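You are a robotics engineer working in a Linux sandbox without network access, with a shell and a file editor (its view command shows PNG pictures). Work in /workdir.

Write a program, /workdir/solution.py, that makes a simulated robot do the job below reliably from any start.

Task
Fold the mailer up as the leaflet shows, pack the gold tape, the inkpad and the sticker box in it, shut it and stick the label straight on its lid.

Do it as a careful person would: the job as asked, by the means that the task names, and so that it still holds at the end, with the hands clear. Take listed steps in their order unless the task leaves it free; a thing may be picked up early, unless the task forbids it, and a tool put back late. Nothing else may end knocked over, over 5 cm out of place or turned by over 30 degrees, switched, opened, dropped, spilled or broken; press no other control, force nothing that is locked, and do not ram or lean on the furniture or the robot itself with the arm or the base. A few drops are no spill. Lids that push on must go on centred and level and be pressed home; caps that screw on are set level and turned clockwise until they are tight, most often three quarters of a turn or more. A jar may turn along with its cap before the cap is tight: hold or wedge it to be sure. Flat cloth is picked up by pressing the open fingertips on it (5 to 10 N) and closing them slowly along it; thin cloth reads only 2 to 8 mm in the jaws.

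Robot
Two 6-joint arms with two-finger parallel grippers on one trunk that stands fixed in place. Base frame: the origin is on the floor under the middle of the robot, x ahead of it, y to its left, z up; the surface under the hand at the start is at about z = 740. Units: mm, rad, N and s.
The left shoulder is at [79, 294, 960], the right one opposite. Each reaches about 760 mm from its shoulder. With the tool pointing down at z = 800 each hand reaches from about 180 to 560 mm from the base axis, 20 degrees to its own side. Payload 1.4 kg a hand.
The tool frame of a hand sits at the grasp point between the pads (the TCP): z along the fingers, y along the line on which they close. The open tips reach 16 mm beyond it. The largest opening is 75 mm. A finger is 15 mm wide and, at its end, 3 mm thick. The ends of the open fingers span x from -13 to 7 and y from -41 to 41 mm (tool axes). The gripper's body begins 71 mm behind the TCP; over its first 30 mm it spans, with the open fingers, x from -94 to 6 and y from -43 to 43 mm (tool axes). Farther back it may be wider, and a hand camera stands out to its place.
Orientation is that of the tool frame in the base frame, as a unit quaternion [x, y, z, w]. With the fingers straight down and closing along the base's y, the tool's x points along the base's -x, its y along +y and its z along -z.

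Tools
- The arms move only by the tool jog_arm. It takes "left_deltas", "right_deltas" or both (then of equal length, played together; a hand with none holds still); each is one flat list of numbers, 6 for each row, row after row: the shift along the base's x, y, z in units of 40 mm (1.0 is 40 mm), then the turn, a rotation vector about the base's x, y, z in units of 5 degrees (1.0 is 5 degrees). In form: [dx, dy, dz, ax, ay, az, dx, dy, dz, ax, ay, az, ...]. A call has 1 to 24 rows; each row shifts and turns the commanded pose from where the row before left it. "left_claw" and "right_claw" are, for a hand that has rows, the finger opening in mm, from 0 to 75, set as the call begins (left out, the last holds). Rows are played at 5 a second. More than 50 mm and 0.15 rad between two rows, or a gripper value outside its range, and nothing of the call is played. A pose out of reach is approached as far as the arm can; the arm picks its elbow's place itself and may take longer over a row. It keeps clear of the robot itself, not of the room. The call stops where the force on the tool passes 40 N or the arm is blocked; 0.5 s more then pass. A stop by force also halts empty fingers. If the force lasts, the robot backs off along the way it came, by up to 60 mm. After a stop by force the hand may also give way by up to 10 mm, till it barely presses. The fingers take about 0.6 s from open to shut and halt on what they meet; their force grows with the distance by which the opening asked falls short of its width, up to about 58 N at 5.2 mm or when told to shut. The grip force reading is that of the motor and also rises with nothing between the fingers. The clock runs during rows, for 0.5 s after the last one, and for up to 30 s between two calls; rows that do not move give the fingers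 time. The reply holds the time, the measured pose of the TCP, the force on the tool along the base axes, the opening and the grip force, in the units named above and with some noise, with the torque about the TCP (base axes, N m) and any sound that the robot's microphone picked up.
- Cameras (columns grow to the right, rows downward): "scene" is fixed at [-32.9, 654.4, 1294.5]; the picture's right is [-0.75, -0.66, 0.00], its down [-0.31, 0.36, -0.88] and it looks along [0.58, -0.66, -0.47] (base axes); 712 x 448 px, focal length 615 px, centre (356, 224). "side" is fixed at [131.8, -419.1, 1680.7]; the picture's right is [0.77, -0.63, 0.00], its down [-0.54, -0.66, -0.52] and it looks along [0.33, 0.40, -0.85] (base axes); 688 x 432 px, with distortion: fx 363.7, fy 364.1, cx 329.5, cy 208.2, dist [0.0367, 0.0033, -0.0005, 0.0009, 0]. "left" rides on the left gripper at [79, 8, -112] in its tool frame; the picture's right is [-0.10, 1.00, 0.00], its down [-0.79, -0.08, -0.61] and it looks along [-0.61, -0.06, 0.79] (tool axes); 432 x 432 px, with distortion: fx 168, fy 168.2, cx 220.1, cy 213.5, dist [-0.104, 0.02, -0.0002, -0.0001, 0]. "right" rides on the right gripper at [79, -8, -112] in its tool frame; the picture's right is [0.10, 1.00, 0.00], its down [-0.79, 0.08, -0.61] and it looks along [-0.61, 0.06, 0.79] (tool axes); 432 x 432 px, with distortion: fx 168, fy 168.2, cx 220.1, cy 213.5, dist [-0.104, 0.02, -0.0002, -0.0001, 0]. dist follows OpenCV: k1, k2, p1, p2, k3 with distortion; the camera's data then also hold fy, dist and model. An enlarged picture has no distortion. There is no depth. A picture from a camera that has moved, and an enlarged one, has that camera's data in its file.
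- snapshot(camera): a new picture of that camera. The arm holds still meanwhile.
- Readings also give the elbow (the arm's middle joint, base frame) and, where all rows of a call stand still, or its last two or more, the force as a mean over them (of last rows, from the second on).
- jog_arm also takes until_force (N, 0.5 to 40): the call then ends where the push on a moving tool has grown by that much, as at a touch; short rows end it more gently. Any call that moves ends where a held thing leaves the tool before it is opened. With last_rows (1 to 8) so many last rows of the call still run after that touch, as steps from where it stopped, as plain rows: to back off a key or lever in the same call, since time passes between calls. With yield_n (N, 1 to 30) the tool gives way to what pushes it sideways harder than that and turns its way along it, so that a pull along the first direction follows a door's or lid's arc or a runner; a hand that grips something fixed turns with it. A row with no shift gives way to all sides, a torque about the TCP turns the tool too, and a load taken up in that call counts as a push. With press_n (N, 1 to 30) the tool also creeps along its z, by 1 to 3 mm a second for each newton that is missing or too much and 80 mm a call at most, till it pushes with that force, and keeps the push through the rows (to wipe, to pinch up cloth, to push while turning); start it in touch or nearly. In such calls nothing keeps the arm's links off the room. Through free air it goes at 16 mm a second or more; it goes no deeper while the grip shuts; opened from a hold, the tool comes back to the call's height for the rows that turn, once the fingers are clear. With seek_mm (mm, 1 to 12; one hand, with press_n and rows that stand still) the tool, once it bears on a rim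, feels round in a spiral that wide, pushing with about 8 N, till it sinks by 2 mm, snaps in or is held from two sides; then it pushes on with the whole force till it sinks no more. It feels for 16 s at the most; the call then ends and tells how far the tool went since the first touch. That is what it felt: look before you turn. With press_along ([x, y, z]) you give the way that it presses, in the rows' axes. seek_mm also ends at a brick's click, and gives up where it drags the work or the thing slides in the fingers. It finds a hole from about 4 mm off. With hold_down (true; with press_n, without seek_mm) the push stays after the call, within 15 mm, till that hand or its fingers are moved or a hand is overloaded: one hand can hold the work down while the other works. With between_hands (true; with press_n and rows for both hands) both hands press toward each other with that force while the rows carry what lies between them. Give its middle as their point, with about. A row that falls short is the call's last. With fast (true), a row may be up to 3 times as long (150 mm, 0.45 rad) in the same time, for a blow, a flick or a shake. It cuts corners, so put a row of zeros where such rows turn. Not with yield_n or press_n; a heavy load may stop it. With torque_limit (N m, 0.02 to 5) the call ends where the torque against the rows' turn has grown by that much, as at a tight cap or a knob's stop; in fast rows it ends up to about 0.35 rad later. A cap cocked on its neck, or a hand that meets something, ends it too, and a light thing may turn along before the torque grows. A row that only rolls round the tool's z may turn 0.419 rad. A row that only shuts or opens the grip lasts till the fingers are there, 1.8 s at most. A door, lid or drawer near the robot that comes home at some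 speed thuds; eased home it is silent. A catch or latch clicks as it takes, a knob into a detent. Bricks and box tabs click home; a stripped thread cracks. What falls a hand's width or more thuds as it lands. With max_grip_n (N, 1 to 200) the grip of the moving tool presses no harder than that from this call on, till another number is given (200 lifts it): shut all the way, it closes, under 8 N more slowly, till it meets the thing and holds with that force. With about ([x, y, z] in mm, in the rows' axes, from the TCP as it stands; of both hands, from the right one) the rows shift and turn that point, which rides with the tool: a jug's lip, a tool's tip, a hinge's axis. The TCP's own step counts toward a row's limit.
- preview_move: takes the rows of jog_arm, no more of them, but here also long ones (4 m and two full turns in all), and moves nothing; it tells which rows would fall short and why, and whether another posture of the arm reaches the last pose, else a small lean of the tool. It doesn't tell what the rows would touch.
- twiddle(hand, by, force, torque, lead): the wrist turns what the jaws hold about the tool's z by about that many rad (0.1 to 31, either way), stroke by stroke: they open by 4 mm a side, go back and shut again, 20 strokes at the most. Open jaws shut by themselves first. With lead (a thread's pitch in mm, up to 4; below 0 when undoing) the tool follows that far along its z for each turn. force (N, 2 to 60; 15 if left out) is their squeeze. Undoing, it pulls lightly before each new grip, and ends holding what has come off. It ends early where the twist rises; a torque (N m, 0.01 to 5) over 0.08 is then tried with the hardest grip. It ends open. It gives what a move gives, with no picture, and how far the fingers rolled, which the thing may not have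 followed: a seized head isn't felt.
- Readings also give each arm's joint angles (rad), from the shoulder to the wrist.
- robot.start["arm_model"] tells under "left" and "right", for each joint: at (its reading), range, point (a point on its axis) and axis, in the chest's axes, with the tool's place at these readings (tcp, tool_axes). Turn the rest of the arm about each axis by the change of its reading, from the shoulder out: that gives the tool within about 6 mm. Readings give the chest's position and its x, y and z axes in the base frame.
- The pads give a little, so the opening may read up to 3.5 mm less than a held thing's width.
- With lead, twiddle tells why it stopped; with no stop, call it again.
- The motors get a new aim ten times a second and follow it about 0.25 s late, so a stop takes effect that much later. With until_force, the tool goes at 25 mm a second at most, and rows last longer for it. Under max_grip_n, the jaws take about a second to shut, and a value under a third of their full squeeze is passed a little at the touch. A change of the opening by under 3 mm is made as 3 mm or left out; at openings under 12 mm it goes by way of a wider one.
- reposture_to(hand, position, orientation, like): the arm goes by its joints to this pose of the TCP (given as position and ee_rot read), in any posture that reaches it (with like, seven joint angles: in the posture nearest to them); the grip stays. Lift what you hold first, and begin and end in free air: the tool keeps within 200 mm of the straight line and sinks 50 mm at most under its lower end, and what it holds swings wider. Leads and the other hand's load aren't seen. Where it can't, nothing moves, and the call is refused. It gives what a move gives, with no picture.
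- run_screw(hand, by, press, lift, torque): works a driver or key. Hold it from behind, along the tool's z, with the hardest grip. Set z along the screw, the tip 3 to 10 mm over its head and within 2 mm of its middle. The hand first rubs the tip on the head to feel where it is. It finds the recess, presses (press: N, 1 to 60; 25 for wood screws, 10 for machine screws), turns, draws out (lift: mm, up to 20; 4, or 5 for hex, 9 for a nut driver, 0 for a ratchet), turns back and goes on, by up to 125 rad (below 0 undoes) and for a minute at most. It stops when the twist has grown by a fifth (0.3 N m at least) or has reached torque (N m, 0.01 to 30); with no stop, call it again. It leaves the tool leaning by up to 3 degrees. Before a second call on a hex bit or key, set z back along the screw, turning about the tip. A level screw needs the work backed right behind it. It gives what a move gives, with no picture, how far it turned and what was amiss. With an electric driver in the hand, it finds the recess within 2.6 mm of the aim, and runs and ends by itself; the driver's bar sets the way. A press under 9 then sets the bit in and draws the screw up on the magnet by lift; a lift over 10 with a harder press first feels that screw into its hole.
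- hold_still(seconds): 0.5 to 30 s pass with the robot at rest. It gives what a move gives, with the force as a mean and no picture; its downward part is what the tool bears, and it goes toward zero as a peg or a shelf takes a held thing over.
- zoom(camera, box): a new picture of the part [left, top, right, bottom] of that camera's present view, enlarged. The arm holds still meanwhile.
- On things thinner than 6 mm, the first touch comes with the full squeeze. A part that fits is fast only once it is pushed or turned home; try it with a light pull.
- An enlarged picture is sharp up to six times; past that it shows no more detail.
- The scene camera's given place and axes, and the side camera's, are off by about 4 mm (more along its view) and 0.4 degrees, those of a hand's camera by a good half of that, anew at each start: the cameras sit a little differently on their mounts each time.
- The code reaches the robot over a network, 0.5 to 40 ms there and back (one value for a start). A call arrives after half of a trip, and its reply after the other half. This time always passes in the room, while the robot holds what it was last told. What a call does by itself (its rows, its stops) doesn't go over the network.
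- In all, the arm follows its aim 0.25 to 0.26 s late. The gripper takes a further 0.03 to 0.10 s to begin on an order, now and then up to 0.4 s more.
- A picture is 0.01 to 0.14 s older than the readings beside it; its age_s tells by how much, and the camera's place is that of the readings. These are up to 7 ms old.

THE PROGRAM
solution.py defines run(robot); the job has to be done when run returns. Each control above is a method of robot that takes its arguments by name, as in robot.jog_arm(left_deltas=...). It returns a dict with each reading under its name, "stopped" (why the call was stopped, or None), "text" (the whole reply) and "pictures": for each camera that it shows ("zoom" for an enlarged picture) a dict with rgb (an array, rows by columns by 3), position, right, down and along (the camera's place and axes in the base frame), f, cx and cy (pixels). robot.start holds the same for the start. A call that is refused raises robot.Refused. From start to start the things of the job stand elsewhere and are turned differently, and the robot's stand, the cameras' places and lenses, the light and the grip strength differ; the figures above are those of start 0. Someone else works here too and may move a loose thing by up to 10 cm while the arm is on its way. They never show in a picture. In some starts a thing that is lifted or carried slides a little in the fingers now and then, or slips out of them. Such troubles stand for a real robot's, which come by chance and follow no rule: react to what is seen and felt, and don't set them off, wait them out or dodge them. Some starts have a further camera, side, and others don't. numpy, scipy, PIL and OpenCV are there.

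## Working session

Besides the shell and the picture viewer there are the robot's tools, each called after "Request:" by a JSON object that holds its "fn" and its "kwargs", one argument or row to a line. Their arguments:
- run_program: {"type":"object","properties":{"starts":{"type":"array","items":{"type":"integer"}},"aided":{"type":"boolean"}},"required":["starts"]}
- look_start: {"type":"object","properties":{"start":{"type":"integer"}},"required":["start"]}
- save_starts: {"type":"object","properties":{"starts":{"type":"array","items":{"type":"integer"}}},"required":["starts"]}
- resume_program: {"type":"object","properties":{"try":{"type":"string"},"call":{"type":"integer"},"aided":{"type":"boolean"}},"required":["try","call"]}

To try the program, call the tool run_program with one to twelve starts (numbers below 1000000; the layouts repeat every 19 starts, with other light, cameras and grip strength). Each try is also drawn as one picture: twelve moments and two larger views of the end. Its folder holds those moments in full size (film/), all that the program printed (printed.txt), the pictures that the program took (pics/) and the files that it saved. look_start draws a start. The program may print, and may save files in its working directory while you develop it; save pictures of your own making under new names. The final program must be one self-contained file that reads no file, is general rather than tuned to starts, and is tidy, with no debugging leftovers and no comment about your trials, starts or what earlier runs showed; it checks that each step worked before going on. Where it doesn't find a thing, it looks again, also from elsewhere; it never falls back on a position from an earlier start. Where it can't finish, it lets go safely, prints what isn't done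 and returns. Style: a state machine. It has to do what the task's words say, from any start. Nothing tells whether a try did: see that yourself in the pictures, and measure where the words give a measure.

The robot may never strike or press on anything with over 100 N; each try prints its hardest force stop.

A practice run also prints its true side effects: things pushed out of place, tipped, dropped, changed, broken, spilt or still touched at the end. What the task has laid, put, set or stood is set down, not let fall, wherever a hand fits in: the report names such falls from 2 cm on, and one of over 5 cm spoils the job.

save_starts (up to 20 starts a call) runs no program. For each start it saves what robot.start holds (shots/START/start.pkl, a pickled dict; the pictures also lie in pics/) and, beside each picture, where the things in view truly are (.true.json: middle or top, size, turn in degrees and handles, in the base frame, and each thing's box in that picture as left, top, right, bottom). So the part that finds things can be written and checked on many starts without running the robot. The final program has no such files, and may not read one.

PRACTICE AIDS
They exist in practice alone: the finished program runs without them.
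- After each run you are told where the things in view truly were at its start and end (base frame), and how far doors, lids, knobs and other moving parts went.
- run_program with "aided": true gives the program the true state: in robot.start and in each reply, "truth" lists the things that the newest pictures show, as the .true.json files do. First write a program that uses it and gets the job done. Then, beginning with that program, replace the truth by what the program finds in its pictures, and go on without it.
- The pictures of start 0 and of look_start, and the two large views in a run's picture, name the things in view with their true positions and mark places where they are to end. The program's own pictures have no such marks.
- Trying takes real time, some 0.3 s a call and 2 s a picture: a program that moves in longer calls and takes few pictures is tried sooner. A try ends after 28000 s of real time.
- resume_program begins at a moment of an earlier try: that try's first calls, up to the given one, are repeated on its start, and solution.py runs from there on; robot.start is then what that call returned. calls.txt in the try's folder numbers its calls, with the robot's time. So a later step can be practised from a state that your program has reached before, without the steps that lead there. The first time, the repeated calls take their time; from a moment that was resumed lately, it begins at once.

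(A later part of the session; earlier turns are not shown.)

```bash
cd /workdir; cat src/i_finish.py
```

```text
# ---------------------------------------------------------------- packing, shutting and labelling

LID_TOP = 52.5


class Finishing(Folding):
    """The steps that fill the box, shut it and label it."""

    @staticmethod
    def round_thing(foot, yaw, lean, short):
        """The hand frame with level jaws round a low thing that stands at a point, at or short of its middle."""
        t = frame(foot, turn(yaw * DEG * Z) @ pointing(0, (-lean, 0)))
        return shifted(t @ frame(-6 * X), 3 * Z) @ frame((9 - lean / 12 + short) * vec(np.cos(lean * DEG), 0, -np.sin(lean * DEG)))

    def plan_pick(self, arm, name):
        """Grips one of the goods across its flats, leaning the hand as far as the reach calls for."""
        thing = self.room.blocks[name].frame
        on_table = thing[2, 3] < BOARD_TOP
        foot = thing[:3, 3] - (GOODS_HEIGHT / 2 - 3 * on_table) * Z
        ahead = np.arctan2(*(foot - arm.points[0])[1::-1]) / DEG

        def keys_for(yaw, lean, short, width):
            t = self.round_thing(foot, yaw, lean, short)
            return [Key(shifted(t, 28 * Z), width), Key(t, width), Key(shifted(t, 68 * Z), GOODS[name])]

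        square = name != "gold tape"
        yaws = ahead + wrapped(heading(thing) / DEG - ahead, 10) + np.arange(-90, 61, 10)
        askew = abs(wrapped(yaws - heading(thing) / DEG, 90)) * square
        stances = [(lean, 0) for lean in (0, 10, 18, 24, 30, 35, 39, 43)] + [(43, 2 + 3 * square), (43, 4 + 7 * square)] * int(on_table)
        options = [(off / 7 + abs(yaw - ahead + 20) / 60 + abs(lean - 18) / 12 + short / 2 + (28 - spare) / 6,
                    (yaw, lean, short, GOODS[name] + spare))
                   for yaw, off in zip(yaws, askew) if off < 35 for lean, short in stances
                   if arm.solve(self.round_thing(foot, yaw, lean, short)) is not None for spare in (28, 18)]
        return self.room.choose(arm, keys_for, sorted(options), (name, "board", "table", "floor"), self.room.other(arm), 5)

    def plan_drag(self, arm, name):
        """Sets the closed fingertips on one of the goods, or in the tape's hole, and draws it toward the shoulder."""
        thing = self.room.blocks[name].frame
        top, low = carry(thing, GOODS_HEIGHT / 2 * Z), 8 * np.linalg.norm(thing[:2, 2]) - 4
        way, force = unit((arm.points[0] - top) * [1, 1, 0]), int(name != "gold tape")

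        def keys_for(roll, lean, length):
            axes = pointing(np.arctan2(-way[1], -way[0]) / DEG + roll, lean * way[:2])
            return [Key(frame(top + near * way + up * Z, axes), 0, -push * Z)
                    for near, up, push in ((0, 25, 0), (0, low, force), (length, low, force), (length, 60, 0))]

        return self.room.choose(arm, keys_for, around((-90, 180, 0, 1), (30, 5, 2, 6), (55, 10, 2, 0)), (name, "board", "table"),
                                self.room.other(arm), 5)

    def is_handy(self, arm, name):
        """Whether one of the goods lies flat and can be gripped."""
        return self.room.blocks[name].frame[2, 2] > 0.99 and merit_of(self.plan_pick, arm, name) > -np.inf

    def fetch(self, arm, name):
        """Draws one of the goods onto the board if it has tipped over the far edge or lies too far off."""
        for _ in range(3):
            if self.is_handy(arm, name):
                return
            self.sight(arm, name, self.plan_drag)
            plan = self.plan_drag(arm, name)
            self.reach(plan)
            self.rig.settle(arm, within=2, tries=2)
            self.follow(plan, plan.keys[1:2], 20, 1)
            self.W(arm, 0)  #DEV
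            self.follow(plan, plan.keys[2:3], 25, 1)
            self.W(arm, 0)  #DEV
            self.follow(plan, plan.keys[3:], 60)
            self.rig.grip(arm, 75)
            self.spy(arm, name, plan.keys[2].frame[:3, 3]) or self.seek(arm, [name])

    def slot(self, name, taken):
        """The first free place for one of the goods in a row across the box."""
        places = np.arange(-64, 71 - GOODS[name]) + GOODS[name] / 2
        return max(places, key=lambda y: min([7] + [abs(y - at) - (GOODS[name] + GOODS[other]) / 2 for other, at in taken.items()]))

    def plan_lay(self, arm, name, slot, lean, short):
        """Lowers one of the goods into its slot. The hand may lean a little less than when it took hold."""
        def keys_for(x, y, yaw, tip):
            foot = carry(self.mailer.frame, [x, y, CARD - 1 + GOODS[name] / 2 * np.sin(tip * DEG)])
            t = self.round_thing(foot, yaw + heading(self.mailer.frame) / DEG, lean - tip, short)
            return [Key(shifted(t, up * Z), GOODS[name] + 8) for up in (66, 30, 0)]

        options = around((-3, 3, 1, 1), (slot, 4, 1 if slot > -40 else 0, 1), (-90, 8, 1, 1), (np.clip(lean - 30, 0, 8), 4, 0, 2))
        return self.room.choose(arm, keys_for, options, ("floor", "board", *GOODS), enough=3)

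    def fetch_goods(self):
        self.seek(self.left, GOODS)
        for name in GOODS:
            self.fetch(self.left, name)

    def turn_box(self):
        """Turns the box end on to the arm that packs, whose wrist then passes the lid. The far goods go in first."""
        arm, other = self.rig.arms
        self.stand_by(arm)
        stances, slots = {name: self.plan_pick(arm, name).option[1:3] for name in GOODS}, {}
        self.order = sorted(GOODS, key=stances.get, reverse=True)
        for name in self.order:
            slots[name] = self.slot(name, slots)
        self.slide(other, self.place_for(lambda: [self.plan_lay(arm, name, slots[name], *stances[name]) for name in GOODS], 40)[0])
        self.park(other)
        self.look(arm, other, slid=5)

    def is_packed(self, name):
        """Whether one of the goods lies in the box, and clear of where the wings and the flap come down if it can be helped."""
        thing = self.room.blocks[name]
        local = inverse(self.mailer.frame) @ thing.frame
        outline = FIGURES[name].outlines[0] @ local[:2, :2].T + local[:2, 3]
        log('lies', local[:2, 3], abs(outline).max(0))  #DEV
        if (abs(outline) < vec(44, 76) + self.room.wary).all():
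            self.packed[name] = local[1, 3]
        return name in self.packed

    def spy(self, arm, name, near):
        return self.find(name, [self.close_up(arm.name, near, 130)], near, 45)

    def sight(self, arm, name, plan_for):
        """Hovers over one of the goods till that is seen to stay in its place."""
        for _ in range(4):
            before = self.room.blocks[name].frame[:3, 3]
            self.room.travel(arm, plan_for(arm, name).keys[-1].frame, 75)
            if not self.spy(arm, name, before):
                self.seek(arm, [name])
            elif np.linalg.norm(self.room.blocks[name].frame[:3, 3] - before) < 20:
                return
        raise Trouble("the %s is not where it was seen" % name)

    def check_hold(self, arm, name):
        if arm.width < 10:
            arm.cargo = []
            raise Trouble("the %s has slipped out of the fingers" % name)

    def pick(self, arm, name):
        self.fetch(arm, name)
        self.sight(arm, name, self.plan_pick)
        self.fetch(arm, name)
        plan = self.plan_pick(arm, name)
        self.reach(plan)
        self.rig.settle(arm, within=2, tries=2)
        self.follow(plan, plan.keys[1:2], 35, 1)
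        self.rig.grip(arm, 0, 7, max_grip_n=14)
        thing, self.stance, self.way_back = self.room.blocks.pop(name), plan.option[1:3], plan.keys[:0:-1]
        arm.cargo = [(inverse(plan.keys[1].frame) @ thing.frame, *thing.solid())]
        self.rig.move(arm, plan.keys[2].frame, speed=80)
        log(name, 'width', arm.width, vec(*plan.option))  #DEV
        self.check_hold(arm, name)

    def lay(self, arm, name):
        slot = self.slot(name, self.packed)
        self.room.travel(arm, self.plan_lay(arm, name, slot, *self.stance).keys[0].frame, speed=150)
        self.check_hold(arm, name)
        self.look(arm, slid=3)
        plan = self.plan_lay(arm, name, slot, *self.stance)
        self.room.travel(arm, plan.keys[0].frame, speed=60)
        self.rig.settle(arm, within=1.5, tries=2)
        self.rig.move(arm, plan.keys[-1].frame, speed=40, rest=1)
        self.W(arm, 0)  #DEV
        self.check_hold(arm, name)
        place = arm.hand() @ arm.cargo.pop()[0]
        self.room.blocks[name] = Block(place, (GOODS[name], GOODS[name], GOODS_HEIGHT), 2)
        self.rig.grip(arm, GOODS[name] + 12, max_grip_n=200)
        self.rig.move(arm, plan.keys[0].frame, speed=60)
        self.find(name, [self.close_up(arm.name, place[:3, 3], 110)], place[:3, 3], 30)

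    def pack(self):
        """Puts the next of the goods in the box."""
        arm, name = self.left, next(name for name in self.order if name not in self.packed)
        if not arm.cargo:
            if name not in self.room.blocks:
                self.peer_in(arm, name) or self.seek(arm, [name])
            if self.is_packed(name):
                return
            self.pick(arm, name)
        self.lay(arm, name)
        if not self.is_packed(name):
            raise Trouble("the %s is not in the box" % name)

    def peer_in(self, arm, name):
        """Looks for one of the goods in the box."""
        middle = self.mailer.frame[:3, 3]
        self.room.travel(arm, shifted(self.plan_lay(arm, name, 35, 5, 0).keys[0].frame, 25 * Z), 75)
        return self.find(name, [self.close_up(arm.name, middle, 140)], middle, 80)

    def lid_key(self, arm, name, x, y, out, width, push=(0, 0, 0), **angles):
        """The hand astride the lid or its flap, with these at some angles."""
        now = {**self.mailer.angles(), **angles}
        pitch = 90 - now["back"] - now["lid"] - now["flap"] * (name == "flap")
        return Key(self.pose(arm, self.spot(arm, name, angles, x, y), -90, 0, out, pitch=pitch), width, self.toward(arm, push), angles)

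    def plan_wing(self, arm):
        """Twists a wing square in the jaws, as a push would bend the lid instead, then pushes it on with one finger."""
        name, start = arm.name + " wing", self.mailer.angle(arm.name + " wing")

        def keys_for(out, x, twisted):
            def swung(angle):
                frames = panel_frames(self.mailer.frame, {**self.mailer.angles(), name: angle})
                return frames[name] @ inverse(frames["lid"]) @ self.lid_key(arm, "lid", x, 111, out, 0).frame

            def key(angle, width=0, away=0):
                return Key(swung(angle) @ frame(-away * Z), width, angles={name: angle})

            def push(angle, force):
                corner = carry(swung(angle), [-6.5, arm.side * CARD / 2, 0])
                t = frame(corner, swung(twisted)[:3, :3]) @ frame([6.5, -arm.side * 15, 0])
                way = 0.7 * (angle - 90) * DEG
                return Key(t, 30, self.toward(arm, force * vec(np.sin(way), -np.cos(way), 0)), {name: angle})

            return [key(start, 30, 40), key(start, 30), *map(key, np.linspace(start, twisted, 5)),
                    *(push(angle, 3.4) for angle in np.linspace(twisted + 5, 148 + 6 * (start > 60), 5)), push(110, 2), key(twisted, 30), key(twisted, 30, 40)]

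        return self.room.choose(arm, keys_for, around((50, 5, 1, 2), (154, 6, 1, 1), (82, 8, 1, 0)), (name,), enough=4)

    def plan_ending(self):
        """All the work that is done after the box has been moved for the last time."""
        (left, right), (end, out) = self.rig.arms, self.corner
        works = []
        for lid in (0, 7):
            with self.mailer.supposing({"flap": 77 + lid / 2, "lid": lid, "right wing": 88}):
                works.append(self.plan_shut(left))
        with self.mailer.supposing({"flap": 89, "lid": 89, "right wing": 88}):
            stick = self.plan_stick(right, end, out)
            works += [stick, self.plan_dabs(left, [(3, -5 * end)], stick.shapes[4:])]
        return works + [self.plan_twist(right)]

    def gauge_wing(self, arm):
        self.gauge([arm.name + " wing"], [30, arm.side * 80, 105], self.rig.arms)
        return self.mailer.angle(arm.name + " wing")

    def fold_wing(self, arm):
        name, other = arm.name + " wing", self.rig.other(arm)
        for good in GOODS:
            self.room.blocks.pop(good, None)
        self.stand_by(arm)
        least = 84 + 4 * min(self.failures["lid"], 1) - self.room.wary
        if self.mailer.angle(name) > 45 and self.gauge_wing(arm) >= least + self.room.wary:
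            return
        self.corner = self.plan_peel(self.right, self.room.blocks["label"].frame).option[:2]
        place = self.place_for(lambda: [self.plan_wing(arm)] + (self.plan_ending() if arm is self.right else []))[0]
        with self.mailer.supposing({"place": place}):
            shapes = self.plan_wing(arm).shapes
        self.grip_front(other, place, shapes)
        self.reach(self.plan_wing(arm))
        self.look(arm, other, slid=4)
        plan = self.plan_wing(arm)
        self.reach(plan)
        self.rig.settle(arm, within=1.5, tries=2)
        self.follow(plan, plan.keys[1:3], 50, 2)
        self.follow(plan, plan.keys[3:7], 70)
        self.S('twisted', arm)  #DEV
        self.drive(plan, plan.keys[7:12], 8)
        self.robot.hold_still(seconds=8)
        self.S('held', arm)  #DEV
        self.follow(plan, plan.keys[12:], 70)
        self.ungrip(other)
        self.stand_by(other)
        self.belief.loosen("lid", 4)
        self.mailer.expect(name, 80, 20)
        self.look(arm, other, slid=5)
        self.gauge_wing(arm)
        self.check_angle(name, least)

    def place_box(self):
        """Moves the box if the rest of the work cannot be done where it stands."""
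        with suppress(Trouble):
            if min(work.merit for work in self.plan_ending()) > -2:
                return
        arm, other = self.rig.arms[::1 if self.belief["place"][1] > 0 else -1]
        self.stand_by(other)
        self.slide(arm, self.place_for(self.plan_ending)[0])
        self.stand_by(arm)
        self.look(arm, other, slid=5)

    def plan_twist(self, arm):
        """Takes the flap by its edge and turns it over, while pressing the box on the board."""
        def keys_for(y, out, most):
            def key(angle, width, push=(0, 0, 0)):
                return self.lid_key(arm, "flap", 224, y, out, width, push, flap=angle)

            first = key(self.mailer.angle("flap"), 36)
            return [first._replace(frame=first.frame @ frame(-40 * Z)), first, first._replace(width=0),
                    *(key(angle, 0, (2.2, 0, -4)) for angle in np.linspace(first.angles["flap"] + 8, most, 5))]

        return self.room.choose(arm, keys_for, around((40, 8, 1, 1), (36, 6, 3, 2), (79, 5, 2, 0)), ("flap",), enough=4)

    def twist_flap(self):
        """The hand that holds the flap tells better than the pictures how the lid then stands."""
        arm = self.right
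        plan = self.approach(lambda: self.plan_twist(arm))
        crease = inverse(plan.keys[-1].frame) @ self.lid_key(arm, "lid", 202.3, 40, 0, 0).frame
        self.follow(plan, plan.keys[1:3], 60, 3)
        self.follow(plan, plan.keys[3:], 70, 1)
        self.mailer.expect("flap", plan.keys[-1].angles["flap"] - 2, 4)
        self.belief.loosen("lid", 4)
        self.look(arm, self.rig.other(arm), slid=5)
        self.check_grip(arm)
        self.belief["lid"][0] += self.swung("lid", self.lid_key(arm, "lid", 202.3, 40, 0, 0).frame, arm.hand() @ crease)
        log('lid by hand %.1f' % self.mailer.angle("lid"))  #DEV

    def plan_shut(self, arm):
        """Pushes the flap on down with one open finger, pinches it against the lid and cranks that over the box."""
        start, lid = self.mailer.angle("flap"), self.mailer.angle("lid")

        def keys_for(y, out, most):
            keys = []
            for angle in np.linspace(start, 108, 3):
                t = self.pose(arm, self.spot(arm, "flap", {"flap": angle}, 224, y, 0), -90, 0, out, pitch=-lid)
                t = self.against(t, 0, "flap", {"flap": angle})[0] @ frame(arm.side * 17 * Y)
                keys.append(Key(t, 34, self.toward(arm, (1.5, 0, -6.5)) * (angle > start), {"flap": angle}))
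            keys.insert(0, keys[0]._replace(frame=shifted(keys[0].frame, 15 * Z)))
            for angle in (lid, *np.linspace(lid + 6, most, 5)):
                x, push = (191, (0.5, 0, -6)) if angle == lid else (186, (0, 0, -4))
                key = self.lid_key(arm, "lid", x, y, out, 26, push, flap=125, lid=angle)
                keys.append(key._replace(frame=key.frame @ frame(-arm.side * (26 - CARD) / 2 * Y)))
            return keys + [keys[-1]._replace(frame=keys[-1].frame @ frame(-38 * Z), push=0 * Z)]

        return self.room.choose(arm, keys_for, around((25, 8, 2, 2), (30, 5, 2, 3), (66, 2, 1, 0)), ("flap", "lid"), enough=4)

    def plan_press(self, arm, angle, others):
        """Takes over the lid with the closed fingertips and presses it down."""
        def keys_for(y, yaw, out):
            def key(lid, push, above=0):
                t = self.pose(arm, self.spot(arm, "lid", {"lid": lid}, 180, y, 0), yaw, 5, out)
                return Key(shifted(self.against(t, 0, "lid", {"lid": lid})[0], above * Z), 0, -push * Z, {"lid": lid})

            return [key(angle, 0, 18), key(angle, 0), key(angle + 4, 3), key(90, 5)]

        return self.room.choose(arm, keys_for, around((45, 8, 2, 3), (-45, 20, 2, 2), (25, 5, 2, 3)), ("lid", "flap"), others, 6)

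    def shut(self):
        """Takes the bent flap over from the other hand and brings the lid down with the flap inside the front wall."""
        arm, other = self.rig.arms
        plan = self.plan_shut(arm)
        self.reach(plan)
        self.follow(plan, [plan.keys[1], plan.keys[1]._replace(push=self.toward(arm, (0.5, 0, -4)))], 30, 1)
        self.rig.press(other, np.zeros(3), rows=2)
        self.rig.grip(other, 28)
        self.rig.withdraw(other, 50)
        self.S('handed', arm)  #DEV
        self.follow(plan, plan.keys[2:4], 30, 1)
        self.S('108', arm)  #DEV
        self.follow(plan, plan.keys[4:5], 30, 1)
        self.S('118', arm)  #DEV
        before = self.mailer.frame
        self.mailer.expect("flap", 122, 15)
        self.stand_by(other)
        self.look(other, arm, slid=6)
        if gap(before, self.mailer.frame)[0] > 14:
            raise Trouble("the box has slid from under the finger")
        self.check_angle("flap", 98)
        self.follow(plan, plan.keys[5:-1], 60, 1)
        self.S('cranked')  #DEV
        angle = plan.keys[-1].angles["lid"]
        self.mailer.expect("lid", angle, 4)
        self.look(other, slid=6)
        if self.mailer.angle("lid") < 55:
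            self.follow(plan, plan.keys[-3:3:-1], 60, 3)
            self.mailer.expect("lid", 0, 8)
            raise Trouble("the lid has caught on a wall")
        press = self.plan_press(other, self.mailer.angle("lid"), self.room.other(other))
        self.reach(press)
        self.follow(press, press.keys[1:3], 25)
        self.S('taken over')  #DEV
        self.rig.press(arm, np.zeros(3))
        self.rig.withdraw(arm, 70, speed=40)
        self.S('out')  #DEV
        self.follow(press, press.keys[3:], 20, 2)
        self.S('down')  #DEV
        self.rig.press(other, -12 * Z, rest=10)
        self.S('pressed')  #DEV
        self.let_go(other)
        self.rig.withdraw(other, 0, 60)
        for name in ("lid", "flap"):
            self.mailer.expect(name, 89, 3)
        self.look(arm, other, slid=6)
        self.check_angle("lid", 83)

    @staticmethod
    def on_corner(arm, end, out, dip, shift=(0, 0, 0)):
        """In a label's frame, the hand that holds one of its near corners, bent up by dip."""
        axes = turn(-90 * DEG * Y) @ pointing(-90 * arm.side, (0, arm.side * out))
        return frame([-9.3, 37 * end, 0], turn(dip * DEG * Y)) @ frame(vec(-9.4, 0, 0) + shift, axes)

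    def plan_peel(self, arm, label):
        """Takes a corner that overhangs the feeder and rolls it up, so that the label peels off along its length."""
        def keys_for(end, out, dip):
            deeper, lower = 18.7 * (1 - np.cos(min(dip, 44) * DEG)), max(0, 18.7 * np.sin(dip * DEG) - 8)
            keys = [Key(label @ self.on_corner(arm, end, out, dip, shift), 26)
                    for shift in ((-30, 0, -lower), (deeper, 0, -lower), (deeper, 0, 0))]
            for roll, y, z in ((0, 0, 0), (16, 0, 1), (28, 3, 12), (28, 12, 32), (28, 24, 52), (28, 34, 70), (20, 36, 88)):
                peeled = frame([0, -end * y, z]) @ about(26 * end * Y, end * roll * DEG * X)
                keys.append(Key(label @ peeled @ self.on_corner(arm, end, out, dip), 0))
            return keys

        return self.room.choose(arm, keys_for, around((1, 2, 1, 0), (20, 10, 4, 1), (23, 6, 0, 5)), ("label",), enough=5)

    def peel_label(self):
        arm, near = self.right, self.room.blocks["label"].frame[:3, 3]
        self.stand_by(self.left)
        self.hover(arm, near + [-10, 0, 75], 10, 15)
        if not self.find("label", [self.close_up(arm.name, near, 110)], near, 40):
            self.seek(arm, ["label"])
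        plan = self.plan_peel(arm, self.room.blocks["label"].frame)
        self.reach(plan)
        self.rig.settle(arm, within=1.5, tries=2)
        self.follow(plan, plan.keys[1:3], 30, 1)
        self.rig.settle(arm, within=1.5, tries=2)
        self.follow(plan, plan.keys[3:4], 30, 3)
        for key in plan.keys[4:]:
            self.follow(plan, [key], 25, 1)
            log('peel lag %.0f' % gap(arm.hand(), arm.goal())[0])  #DEV
            if gap(arm.hand(), arm.goal())[0] > 26:
                raise Trouble("the label does not peel off")
        if self.gauge_label(self.room.blocks["label"].frame, 3, arm)[1] > 0.7:
            raise Trouble("the label has stayed on the feeder")
        self.corner, self.way_back = plan.option[:2], plan.keys[:2:-1]
        del self.room.blocks["label"]
        arm.cargo = [(inverse(self.on_corner(arm, *self.corner, 0)), *hull((-25, -28, 28, -43, 43), (2, -28, 28, -43, 43)))]
        self.L('peeled', arm)  #DEV

    def plan_stick(self, arm, end, out):
        """Sets the label's far edge on the lid, lowers the rest round that edge and draws the finger out from under it."""
        label = self.mailer.frame @ frame([2, 0, LID_TOP])

        def keys_for(dip):
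            keys = [Key(label @ frame(up * Z) @ about(28 * X, tilt * DEG * Y) @ about(37 * end * Y, -end * tilt / 5 * DEG * X)
                        @ self.on_corner(arm, end, out, dip - tilt), 0) for up, tilt in ((30, dip), (9, dip), (0, dip), (0, dip / 2), (0, 0))]
            free = label @ self.on_corner(arm, end, out, dip, (0, 0, 6))
            return keys + [Key(free, 12), Key(shifted(free, self.toward(arm, (-30, 0, 3))), 12)]

        return self.room.choose(arm, keys_for, around((22, 4, 0, 5)), ("lid", "flap", "front"), enough=5)

    def plan_dabs(self, arm, spots, others):
        """Presses on some spots of the lid with the closed fingertips."""
        def keys_for(yaw, out):
            return [Key(self.pose(arm, vec(x, arm.side * y, LID_TOP + up), yaw, -3, out), 0, -push * Z)
                    for k, (x, y) in enumerate(spots) for up, push in ((7 if k else 30, 0), (2, 0), (0, 4), (0, 4), (7, 0))]

        return self.room.choose(arm, keys_for, around((-80, 20, 0, 3), (8, 8, 1, 3)), ("lid",), others, 8)

    def gauge_label(self, expected, within, *arms):
        """By how many degrees the label is turned from a frame, and how clearly some hands' cameras show it about there."""
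        views = [self.close_up(arm.name, expected[:3, 3], 100) for arm in arms]
        place, fit = FIGURES["label"].find(views, expected[:3, 3], within, heading(expected) / DEG, within)
        self.found("label", views, expected, within, place, fit, [(0, fit, 0)])  #DEV
        log('label off', (inverse(expected) @ place)[:3, 3], '%.1f' % (heading(inverse(expected) @ place) / DEG))  #DEV
        return abs(heading(inverse(expected) @ place)) / DEG, fit

    def check_label(self, most):
        """Takes both hands aside and makes sure that the label lies on the lid, turned by some degrees at most."""
        for arm in self.rig.arms:
            self.stand_by(arm)
        self.look(*self.rig.arms, slid=3)
        turned, fit = self.gauge_label(self.mailer.frame @ frame(LID_TOP * Z), 20, *self.rig.arms)
        if fit < 0.3 or turned > most:
            raise Trouble("the label does not lie straight on the lid")

    def lay_label(self):
        """Lays the label on the lid and tacks it there with the other hand before letting go."""
        (other, arm), (end, out) = self.rig.arms, self.corner
        if arm.cargo:
            self.stand_by(other)
            self.approach(lambda: self.plan_stick(arm, end, out), other)
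            arm.cargo = []
            plan = self.plan_stick(arm, end, out)
            self.follow(plan, plan.keys[1:2], 30)
            self.rig.settle(arm)
            self.L('hover', arm)  #DEV
            self.follow(plan, plan.keys[2:5], 15, 1)
            dab = self.plan_dabs(other, [(3, -5 * end)], plan.shapes[4:])
            self.reach(dab)
            self.follow(dab, dab.keys[1:4], 25, 1)
            self.L('dabbed', arm)  #DEV
            self.follow(plan, plan.keys[5:6], 30, 2)
            self.follow(plan, plan.keys[6:], 15, 1)
            self.L('out', arm)  #DEV
        self.check_label(45)

    def smooth_label(self):
        """Presses the label on all over, row by row."""
        arm, end = self.left, self.corner[0]
        for spots in np.split(lattice((19, -19, 3), (-35 * end, 35 * end, 6)), 3):
            dab = self.plan_dabs(arm, spots, self.room.other(arm))
            self.reach(dab)
            self.follow(dab, dab.keys, 40)
            self.look(*self.rig.arms, slid=3)
        self.check_label(8)
        self.L('end', arm)  #DEV
```

```bash
cd /workdir; cat src/f_skill.py; cat exp/e1.py exp/e2.py; cat tools/drys.sh
```

```text
# ---------------------------------------------------------------- handling the card

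FLAT_ON_BOARD = ("board", "floor", "back", "lid", "left outer", "right outer")
LIMIT = 140                     # degrees to which a crease can be bent


def pointing(yaw=0, lean=(0, 0)):
    """Tool axes: straight down, turned by yaw, then leant so that the wrist goes toward x and y. In degrees."""
    return turn(vec(-lean[1], lean[0], 0) * DEG) @ turn(Z * yaw * DEG) @ DOWN


class Hands:
    """The ways in which the hands hold, lift and bend the card."""

    def __init__(self, robot):
        self.robot, self.belief = robot, Belief()
        self.rig = Rig(robot, self.belief)
        self.left, self.right = self.rig.arms
        self.mailer = Mailer(self.belief, BOARD_TOP)
        self.room = Room(self.rig, self.mailer)
        self.fixed = {name: View(self.rig, name, picture) for name, picture in robot.start["pictures"].items()}
        self.failures, self.fruitless = Counter(), []           # how often each state has gone wrong; shoves that did nothing
        self.latched, self.order, self.packed = [], [], {}      # finished sides; the goods in turn; their places in the box
        self.holder = self.stance = self.corner = None          # how the front wall, one of the goods and the label are held
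        self.way_back = []                                      # keys that put back what is carried

    def pose(self, arm, point, yaw=0, back=0, out=0, tip=(0, 0, 0), pitch=0):
        """The hand frame that puts a spot of the fingers at a point of the mailer's frame.

        All is given as for the left hand and mirrored for the right one."""
        flip = vec(1, arm.side, 1)
        axes = turn(pitch * DEG * Y) @ pointing(arm.side * yaw, (-back, arm.side * out))
        return self.mailer.frame @ frame(flip * point, axes) @ frame(-flip * tip)

    def spot(self, arm, name, angles, x, y, z=CARD / 2):
        """Where in the mailer's frame a spot of a panel is at some angles, as for the left hand."""
        flip = vec(1, arm.side, 1)
        return flip * carry(panel_frames(np.eye(4), {**self.mailer.angles(), **angles})[name], flip * [x, y, z])

    def toward(self, arm, way):
        return self.mailer.frame[:3, :3] @ (vec(1, arm.side, 1) * way)

    def view(self, camera, box=None):
        reply = self.robot.snapshot(camera=camera) if box is None else self.robot.zoom(camera=camera, box=[float(b) for b in box])
        return View(self.rig, camera, next(iter(reply["pictures"].values())))

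    def close_up(self, camera, point, radius):
        """An enlarged picture of a place."""
        whole = self.fixed[camera]
        whole.take_up()
        half = min(whole.focal[0] * radius / np.linalg.norm(point - whole.eye) / whole.size[0], 0.5) * whole.size
        middle = np.clip(whole.project(point), half, whole.size - half)
        return self.view(camera, np.r_[middle - half, middle + half])

    def look(self, *arms, slid=1.0, scene=True):
        """Updates the mailer, which may have slid so far, from the cameras of some hands and from the scene camera."""
        views = [self.close_up("scene", carry(self.mailer.frame, [30, 0, 60]), 290)] if scene else []
        views += [self.view(arm.name) for arm in arms]
        self.before(views)  #DEV
        share = self.mailer.track(views, slid)
        self.report(views, share)  #DEV
        return share

    def follow(self, plan, keys, speed=50, rest=0, **options):
        for width, group in groupby(keys, lambda key: key.width):
            self.rig.glide(plan.arm, [(key.frame, key.push) for key in group], speed, width, rest, **options)
        self.W(plan.arm, 1)  #DEV

    def reach(self, plan):
        try:
            self.room.travel(plan.arm, plan.keys[0].frame, plan.keys[0].width)
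        except Trouble:
            log('second way:', trace())  #DEV
            self.room.travel(plan.arm, plan.keys[0].frame, plan.keys[0].width, extra=15 * plan.arm.adrift)

    def touch_down(self, plan, key):
        """Lowers the fingertips till something holds them up. Gives how far below a key that takes."""
        low = 0
        for _ in range(4):
            self.follow(plan, [key._replace(frame=shifted(key.frame, -low * Z))], 25, 1)
            sunk = (key.frame - plan.arm.hand())[2, 3]
            if sunk < low - 1:
                break
            low = max(sunk, low) + 2
        if low: log('touch down', round(low, 1))  #DEV
        return low

    def approach(self, plan_for, *watchers):
        """Goes to where a plan begins and looks, and plans anew till the mailer has stayed in its place."""
        plan = plan_for()
        for _ in range(3):
            before = self.mailer.frame
            self.reach(plan)
            self.look(plan.arm, *watchers, slid=3)
            plan = plan_for()
            if gap(before, self.mailer.frame)[0] < 15:
                break
        self.reach(plan)
        return plan

    def let_go(self, arm):
        if arm.push.any():
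            self.rig.press(arm, np.zeros(3), rows=2)
            self.rig.withdraw(arm, 12, 8)

    def stand_by(self, arm):
        """Takes a hand aside, to where its camera sees the mailer."""
        def keys_for(x, y, z, yaw):
            return [Key(self.pose(arm, vec(x, y, z), yaw, 0, 5), arm.claw)]

        self.let_go(arm)
        options = around((-50, 40, 2, 2), (200, 30, 1, 2), (140, 30, 1, 1), (-25, 20, 2, 1))
        self.reach(self.room.choose(arm, keys_for, options, others=self.room.other(arm), enough=20))

    def plan_hold(self, works, width, force, options):
        """Presses the card on the board with the hand that some pieces of work leave free."""
        arm = self.rig.other(works[0].arm)
        states = [key.angles for work in works for key in work.keys[::-2] if key.angles]

        def keys_for(x, y, yaw, tilt):
            t = self.pose(arm, vec(x, y, CARD + 6 * abs(np.sin(tilt * DEG))), yaw) @ frame(axes=turn(-tilt * DEG * Y))
            return [Key(shifted(t @ frame(-12 * Z), 14 * Z), width), Key(t, width, -force * Z)] + [
                Key(t, width, angles=angles) for angles in states]

        plan = self.room.choose(arm, keys_for, options, FLAT_ON_BOARD, sum((work.shapes for work in works), []))
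        return plan._replace(merit=min(work.merit for work in (plan, *works)))

    def hold(self, plan):
        arm, key = plan.arm, plan.keys[1]
        self.reach(plan)
        self.rig.move(arm, shifted(key.frame, 4 * Z), speed=80)
        self.rig.settle(arm, within=2.5, tries=2)
        self.rig.move(arm, shifted(key.frame, -1.5 * Z), speed=20)
        self.rig.press(arm, key.push)
        self.W(arm, 1)  #DEV

    def plan_flick(self, arm, lean=17):
        """Raises the blank's front edge off the board with the pad of one finger, turning it round the back crease."""
        width, pivot, radius, squeeze, upto = 30, vec(51.5, 50, 0), 153.8, 5, 45

        def keys_for(lean, tilt):
            def key(beyond, height, angle=0, push=np.zeros(3)):
                t = self.pose(arm, pivot - (radius + beyond) * turn(angle * DEG * Y) @ X + height * Z, -90, lean, tilt)
                t = t @ frame(np.sign(t[:3, 1] @ self.toward(arm, X)) * width / 2 * Y)
                return Key(shifted(t, 6 * abs(t[2, 0]) * Z), width, self.toward(arm, push), {"floor": angle})

            keys = [key(4.5, 7), key(3.5, -1.5), key(-2, -1.5, 0, vec(1.5, 0, -2)), key(-2, -1.5, 0, vec(squeeze, 0, -4))]
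            for a in np.r_[vec(3, 8, 13) / radius / DEG, np.linspace(20 / radius / DEG, upto, 4)]:
                keys.append(key(-2, 0, a, turn(a * DEG * Y) @ [squeeze * (1 - a / 170), 0, min(0.06 * radius * a * DEG, 1.6)]))
            return keys + [key(44, 0, upto)._replace(angles=None)]

        return self.room.choose(arm, keys_for, around((lean, 3, lean // 6, 1), (0, 4, 1, 1)), ("board", "front"))

    def flick(self, arm):
        """A first small lift leaves the edge a little off the board, so that the pad then gets a sure hold."""
        for attempt in range(5):
            plan = self.plan_flick(arm, 17 if attempt % 2 else 11)
            keys = plan.keys
            self.reach(plan)
            self.rig.settle(arm, within=1.2, tries=3)
            self.follow(plan, keys[1:2], 20)
            self.follow(plan, keys[2:4] + keys[3:4], 15)
            for key in keys[4:-1] if attempt else keys[4:6]:
                self.follow(plan, [key], 40 if attempt else 15, 1)
                if gap(arm.hand(), arm.goal())[0] > 9:
                    break
            else:
                if attempt:
                    self.S("flicked", arm)  #DEV
                    return self.follow(plan, keys[-1:], 100, 1)
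            self.rig.move(arm, shifted(arm.goal(), 3 * Z - 2 * keys[3].push * [1, 1, 0]), push=np.zeros(3))
        raise Trouble("the card's edge slips off the finger")

    def against(self, t, width, name, angles):
        """Shifts a hand frame till its fingers just touch the outer face of a panel. Also gives the spot touched."""
        panel = panel_frames(self.mailer.frame, {**self.mailer.angles(), **angles})[name]
        shifts, spots = [], []
        for k, (part, planes, corners) in enumerate(Arm.solids(inverse(panel) @ t, width)):
            if k in FINGERTIPS and (width < 10 or part[2, 1] < 0):
                planes = planes @ inverse(part)
                rate = planes[:, 2] + 1e-9
                reach = (CLOUDS[name] @ planes[:, :3].T + planes[:, 3]) / rate
                leave = np.where(rate < 0, reach, np.inf).min(1)
                enter = np.where(rate > 0, reach, -np.inf).max(1)
                tips = carry(part, corners[corners[:, 2] == 0])
                shifts += [*enter[enter < leave], *-tips[:, 2]]
                spots += [*CLOUDS[name][enter < leave], *tips]
        return shifted(t, min(shifts) * panel[:3, 2]), spots[np.argmin(shifts)]

    def plan_bend(self, arm, hinge, spot, moment, stances, others=(), touch=()):
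        """A sweep of the closed fingers that bends a crease to its limit, pushing at a spot of its panel's outer face."""
        start, spot, crease = self.mailer.angle(hinge), vec(spot[0], arm.side * spot[1], 0), PANELS[hinge]

        def keys_for(*option):
            keys = []
            for angle in np.linspace(start, LIMIT, int((LIMIT - start) / 18) + 2):
                panel = panel_frames(self.mailer.frame, {**self.mailer.angles(), hinge: angle})[hinge]
                stance = [np.interp(angle, np.linspace(0, LIMIT, len(row)), row) for row in zip(*stances)]
                t = frame(carry(panel, spot), self.pose(arm, spot, *vec(*stance) + option)[:3, :3])
                t, touched = self.against(t, 0, hinge, {hinge: angle})
                lever = max(np.linalg.norm(cross(crease.axis, touched - crease.pivot)), 12)
                inward = unit(cross(panel[:3, :3] @ crease.axis, panel[:3, 2]))
                push = (panel[:3, 2] + 0.25 * inward) * moment / lever * min(1, (angle - start) / (9 + 0.55 * start))
                keys.append(Key(t, 0, push, {hinge: angle}))
                if angle == start:
                    keys.insert(0, Key(shifted(t, -10 * panel[:3, 2]), 0, angles={hinge: angle}))
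            return keys

        return self.room.choose(arm, keys_for, around((0, 12, 2, 2), (0, 5, 2, 2), (0, 6, 2, 2)), (hinge, *touch), others, 4)

    def swung(self, hinge, a, b):
        """The angle from one hand frame to another round a crease, in degrees."""
        panel, local = PANELS[hinge], inverse(self.mailer.frames()[hinge])
        a, b = (cross(panel.axis, carry(local, t[:3, 3]) - panel.pivot) for t in (a, b))
        return np.arctan2(cross(a, b) @ panel.axis, a @ b) / DEG

    def drive(self, plan, keys, most, speed=35):
        """Goes through keys that push, and pushes harder, up to a limit, wherever the hand stays behind."""
        gain = 1
        for key in keys:
            force = np.linalg.norm(key.push)
            for _ in range(6):
                gain = min(gain, most / force)
                self.follow(plan, [key._replace(push=gain * key.push)], speed, 1)
                behind = (key.frame - plan.arm.hand())[:3, 3] @ key.push / force
                if self.LOUD > 1: self.S("%s F %.1f behind %.0f" % (vec(*key.angles.values()).round(), gain * force, behind), plan.arm)  #DEV
                if behind < 3 or gain >= most / force:
                    break
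                gain += min(0.25 * behind / force, 0.5)
            gain -= min(0.1 * max(-behind - 3, 0) / force, 0.2)

    def bend(self, plan, hinge, aim, most, seconds=8):
        """Sweeps a panel over to an angle, holds it there for the crease to take a set, and eases it back. Gives the force used."""
        arm, keys = plan.arm, plan.keys
        self.follow(plan, keys[1:2], 35)
        self.drive(plan, keys[2:], most)
        push = arm.push
        for force in np.linspace(np.linalg.norm(push), most, 7)[1:]:
            if LIMIT + self.swung(hinge, keys[-1].frame, arm.hand()) > aim:
                self.rig.press(arm, push, 1)
                break
            self.rig.press(arm, force * unit(push), 1, 2)
            if self.LOUD: self.W(arm, 1); self.S("F %.1f reached %.0f" % (force, LIMIT + self.swung(hinge, keys[-1].frame, arm.hand())), arm)  #DEV
        self.rig.hear(self.robot.hold_still(seconds=seconds))
        reached, force = LIMIT + self.swung(hinge, keys[-1].frame, arm.hand()), np.linalg.norm(arm.push)
        self.S("bent %.0f F %.1f" % (reached, np.linalg.norm(arm.push)), arm)  #DEV
        back = [key._replace(push=key.push * np.clip((key.angles[hinge] - 85) / 60, 0, 1))
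                for key in keys[::-1] if key.angles[hinge] > 52]
        self.follow(plan, back, 90)
        self.mailer.expect(hinge, 0.63 * (min(reached, 160) - 9), 5)
        return force
def experiment(s, rig, L, R):
    s.work()
def experiment(s, rig, L, R):
    arm, other = L, R
    def shot(tag):
        for c in ('scene', 'side')[:1 + ('side' in s.fixed)]: s.close_up(c, carry(s.mailer.frame, [30, 0, 140]), 110)
        s.S(tag, arm); s.W(arm, 0); s.W(other, 0)
    plan = s.plan_shut(arm)
    log(plan.option, plan.merit, s.mailer.angle('lid'), s.mailer.angle('flap'), s.belief['place'])
    s.reach(plan); shot('over')
    s.follow(plan, [plan.keys[1], plan.keys[1]._replace(push=s.toward(arm, (0.5, 0, -4)))], 30, 1); shot('on')
    s.rig.press(other, np.zeros(3), rows=2); shot('eased')
    s.rig.grip(other, 28); shot('opened')
    s.rig.withdraw(other, 50); shot('handed')
    s.follow(plan, plan.keys[2:4], 30, 1); shot('108')
    s.follow(plan, plan.keys[4:5], 30, 1); shot('118')
#!/bin/bash
# drys.sh layouts...: dry runs, two at a time, filtered
F='gauge\|^lies\|^touch down\|^back [0-9]\|^plan hover\|^expect\|^shove plan\|^gauge\|^peel lag\|^[a-z ]* width'
echo $@ | tr ' ' '\n' | xargs -P2 -I{} sh -c "/workdir/tools/dry.py {} > /tmp/dry_{} 2>&1"
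for i in $@; do echo "== $i"; grep -v "$F" /tmp/dry_$i | cut -c1-200 | awk '!s[$0]++' | head -${N:-22} | tr '\n' '|'; echo; done
```

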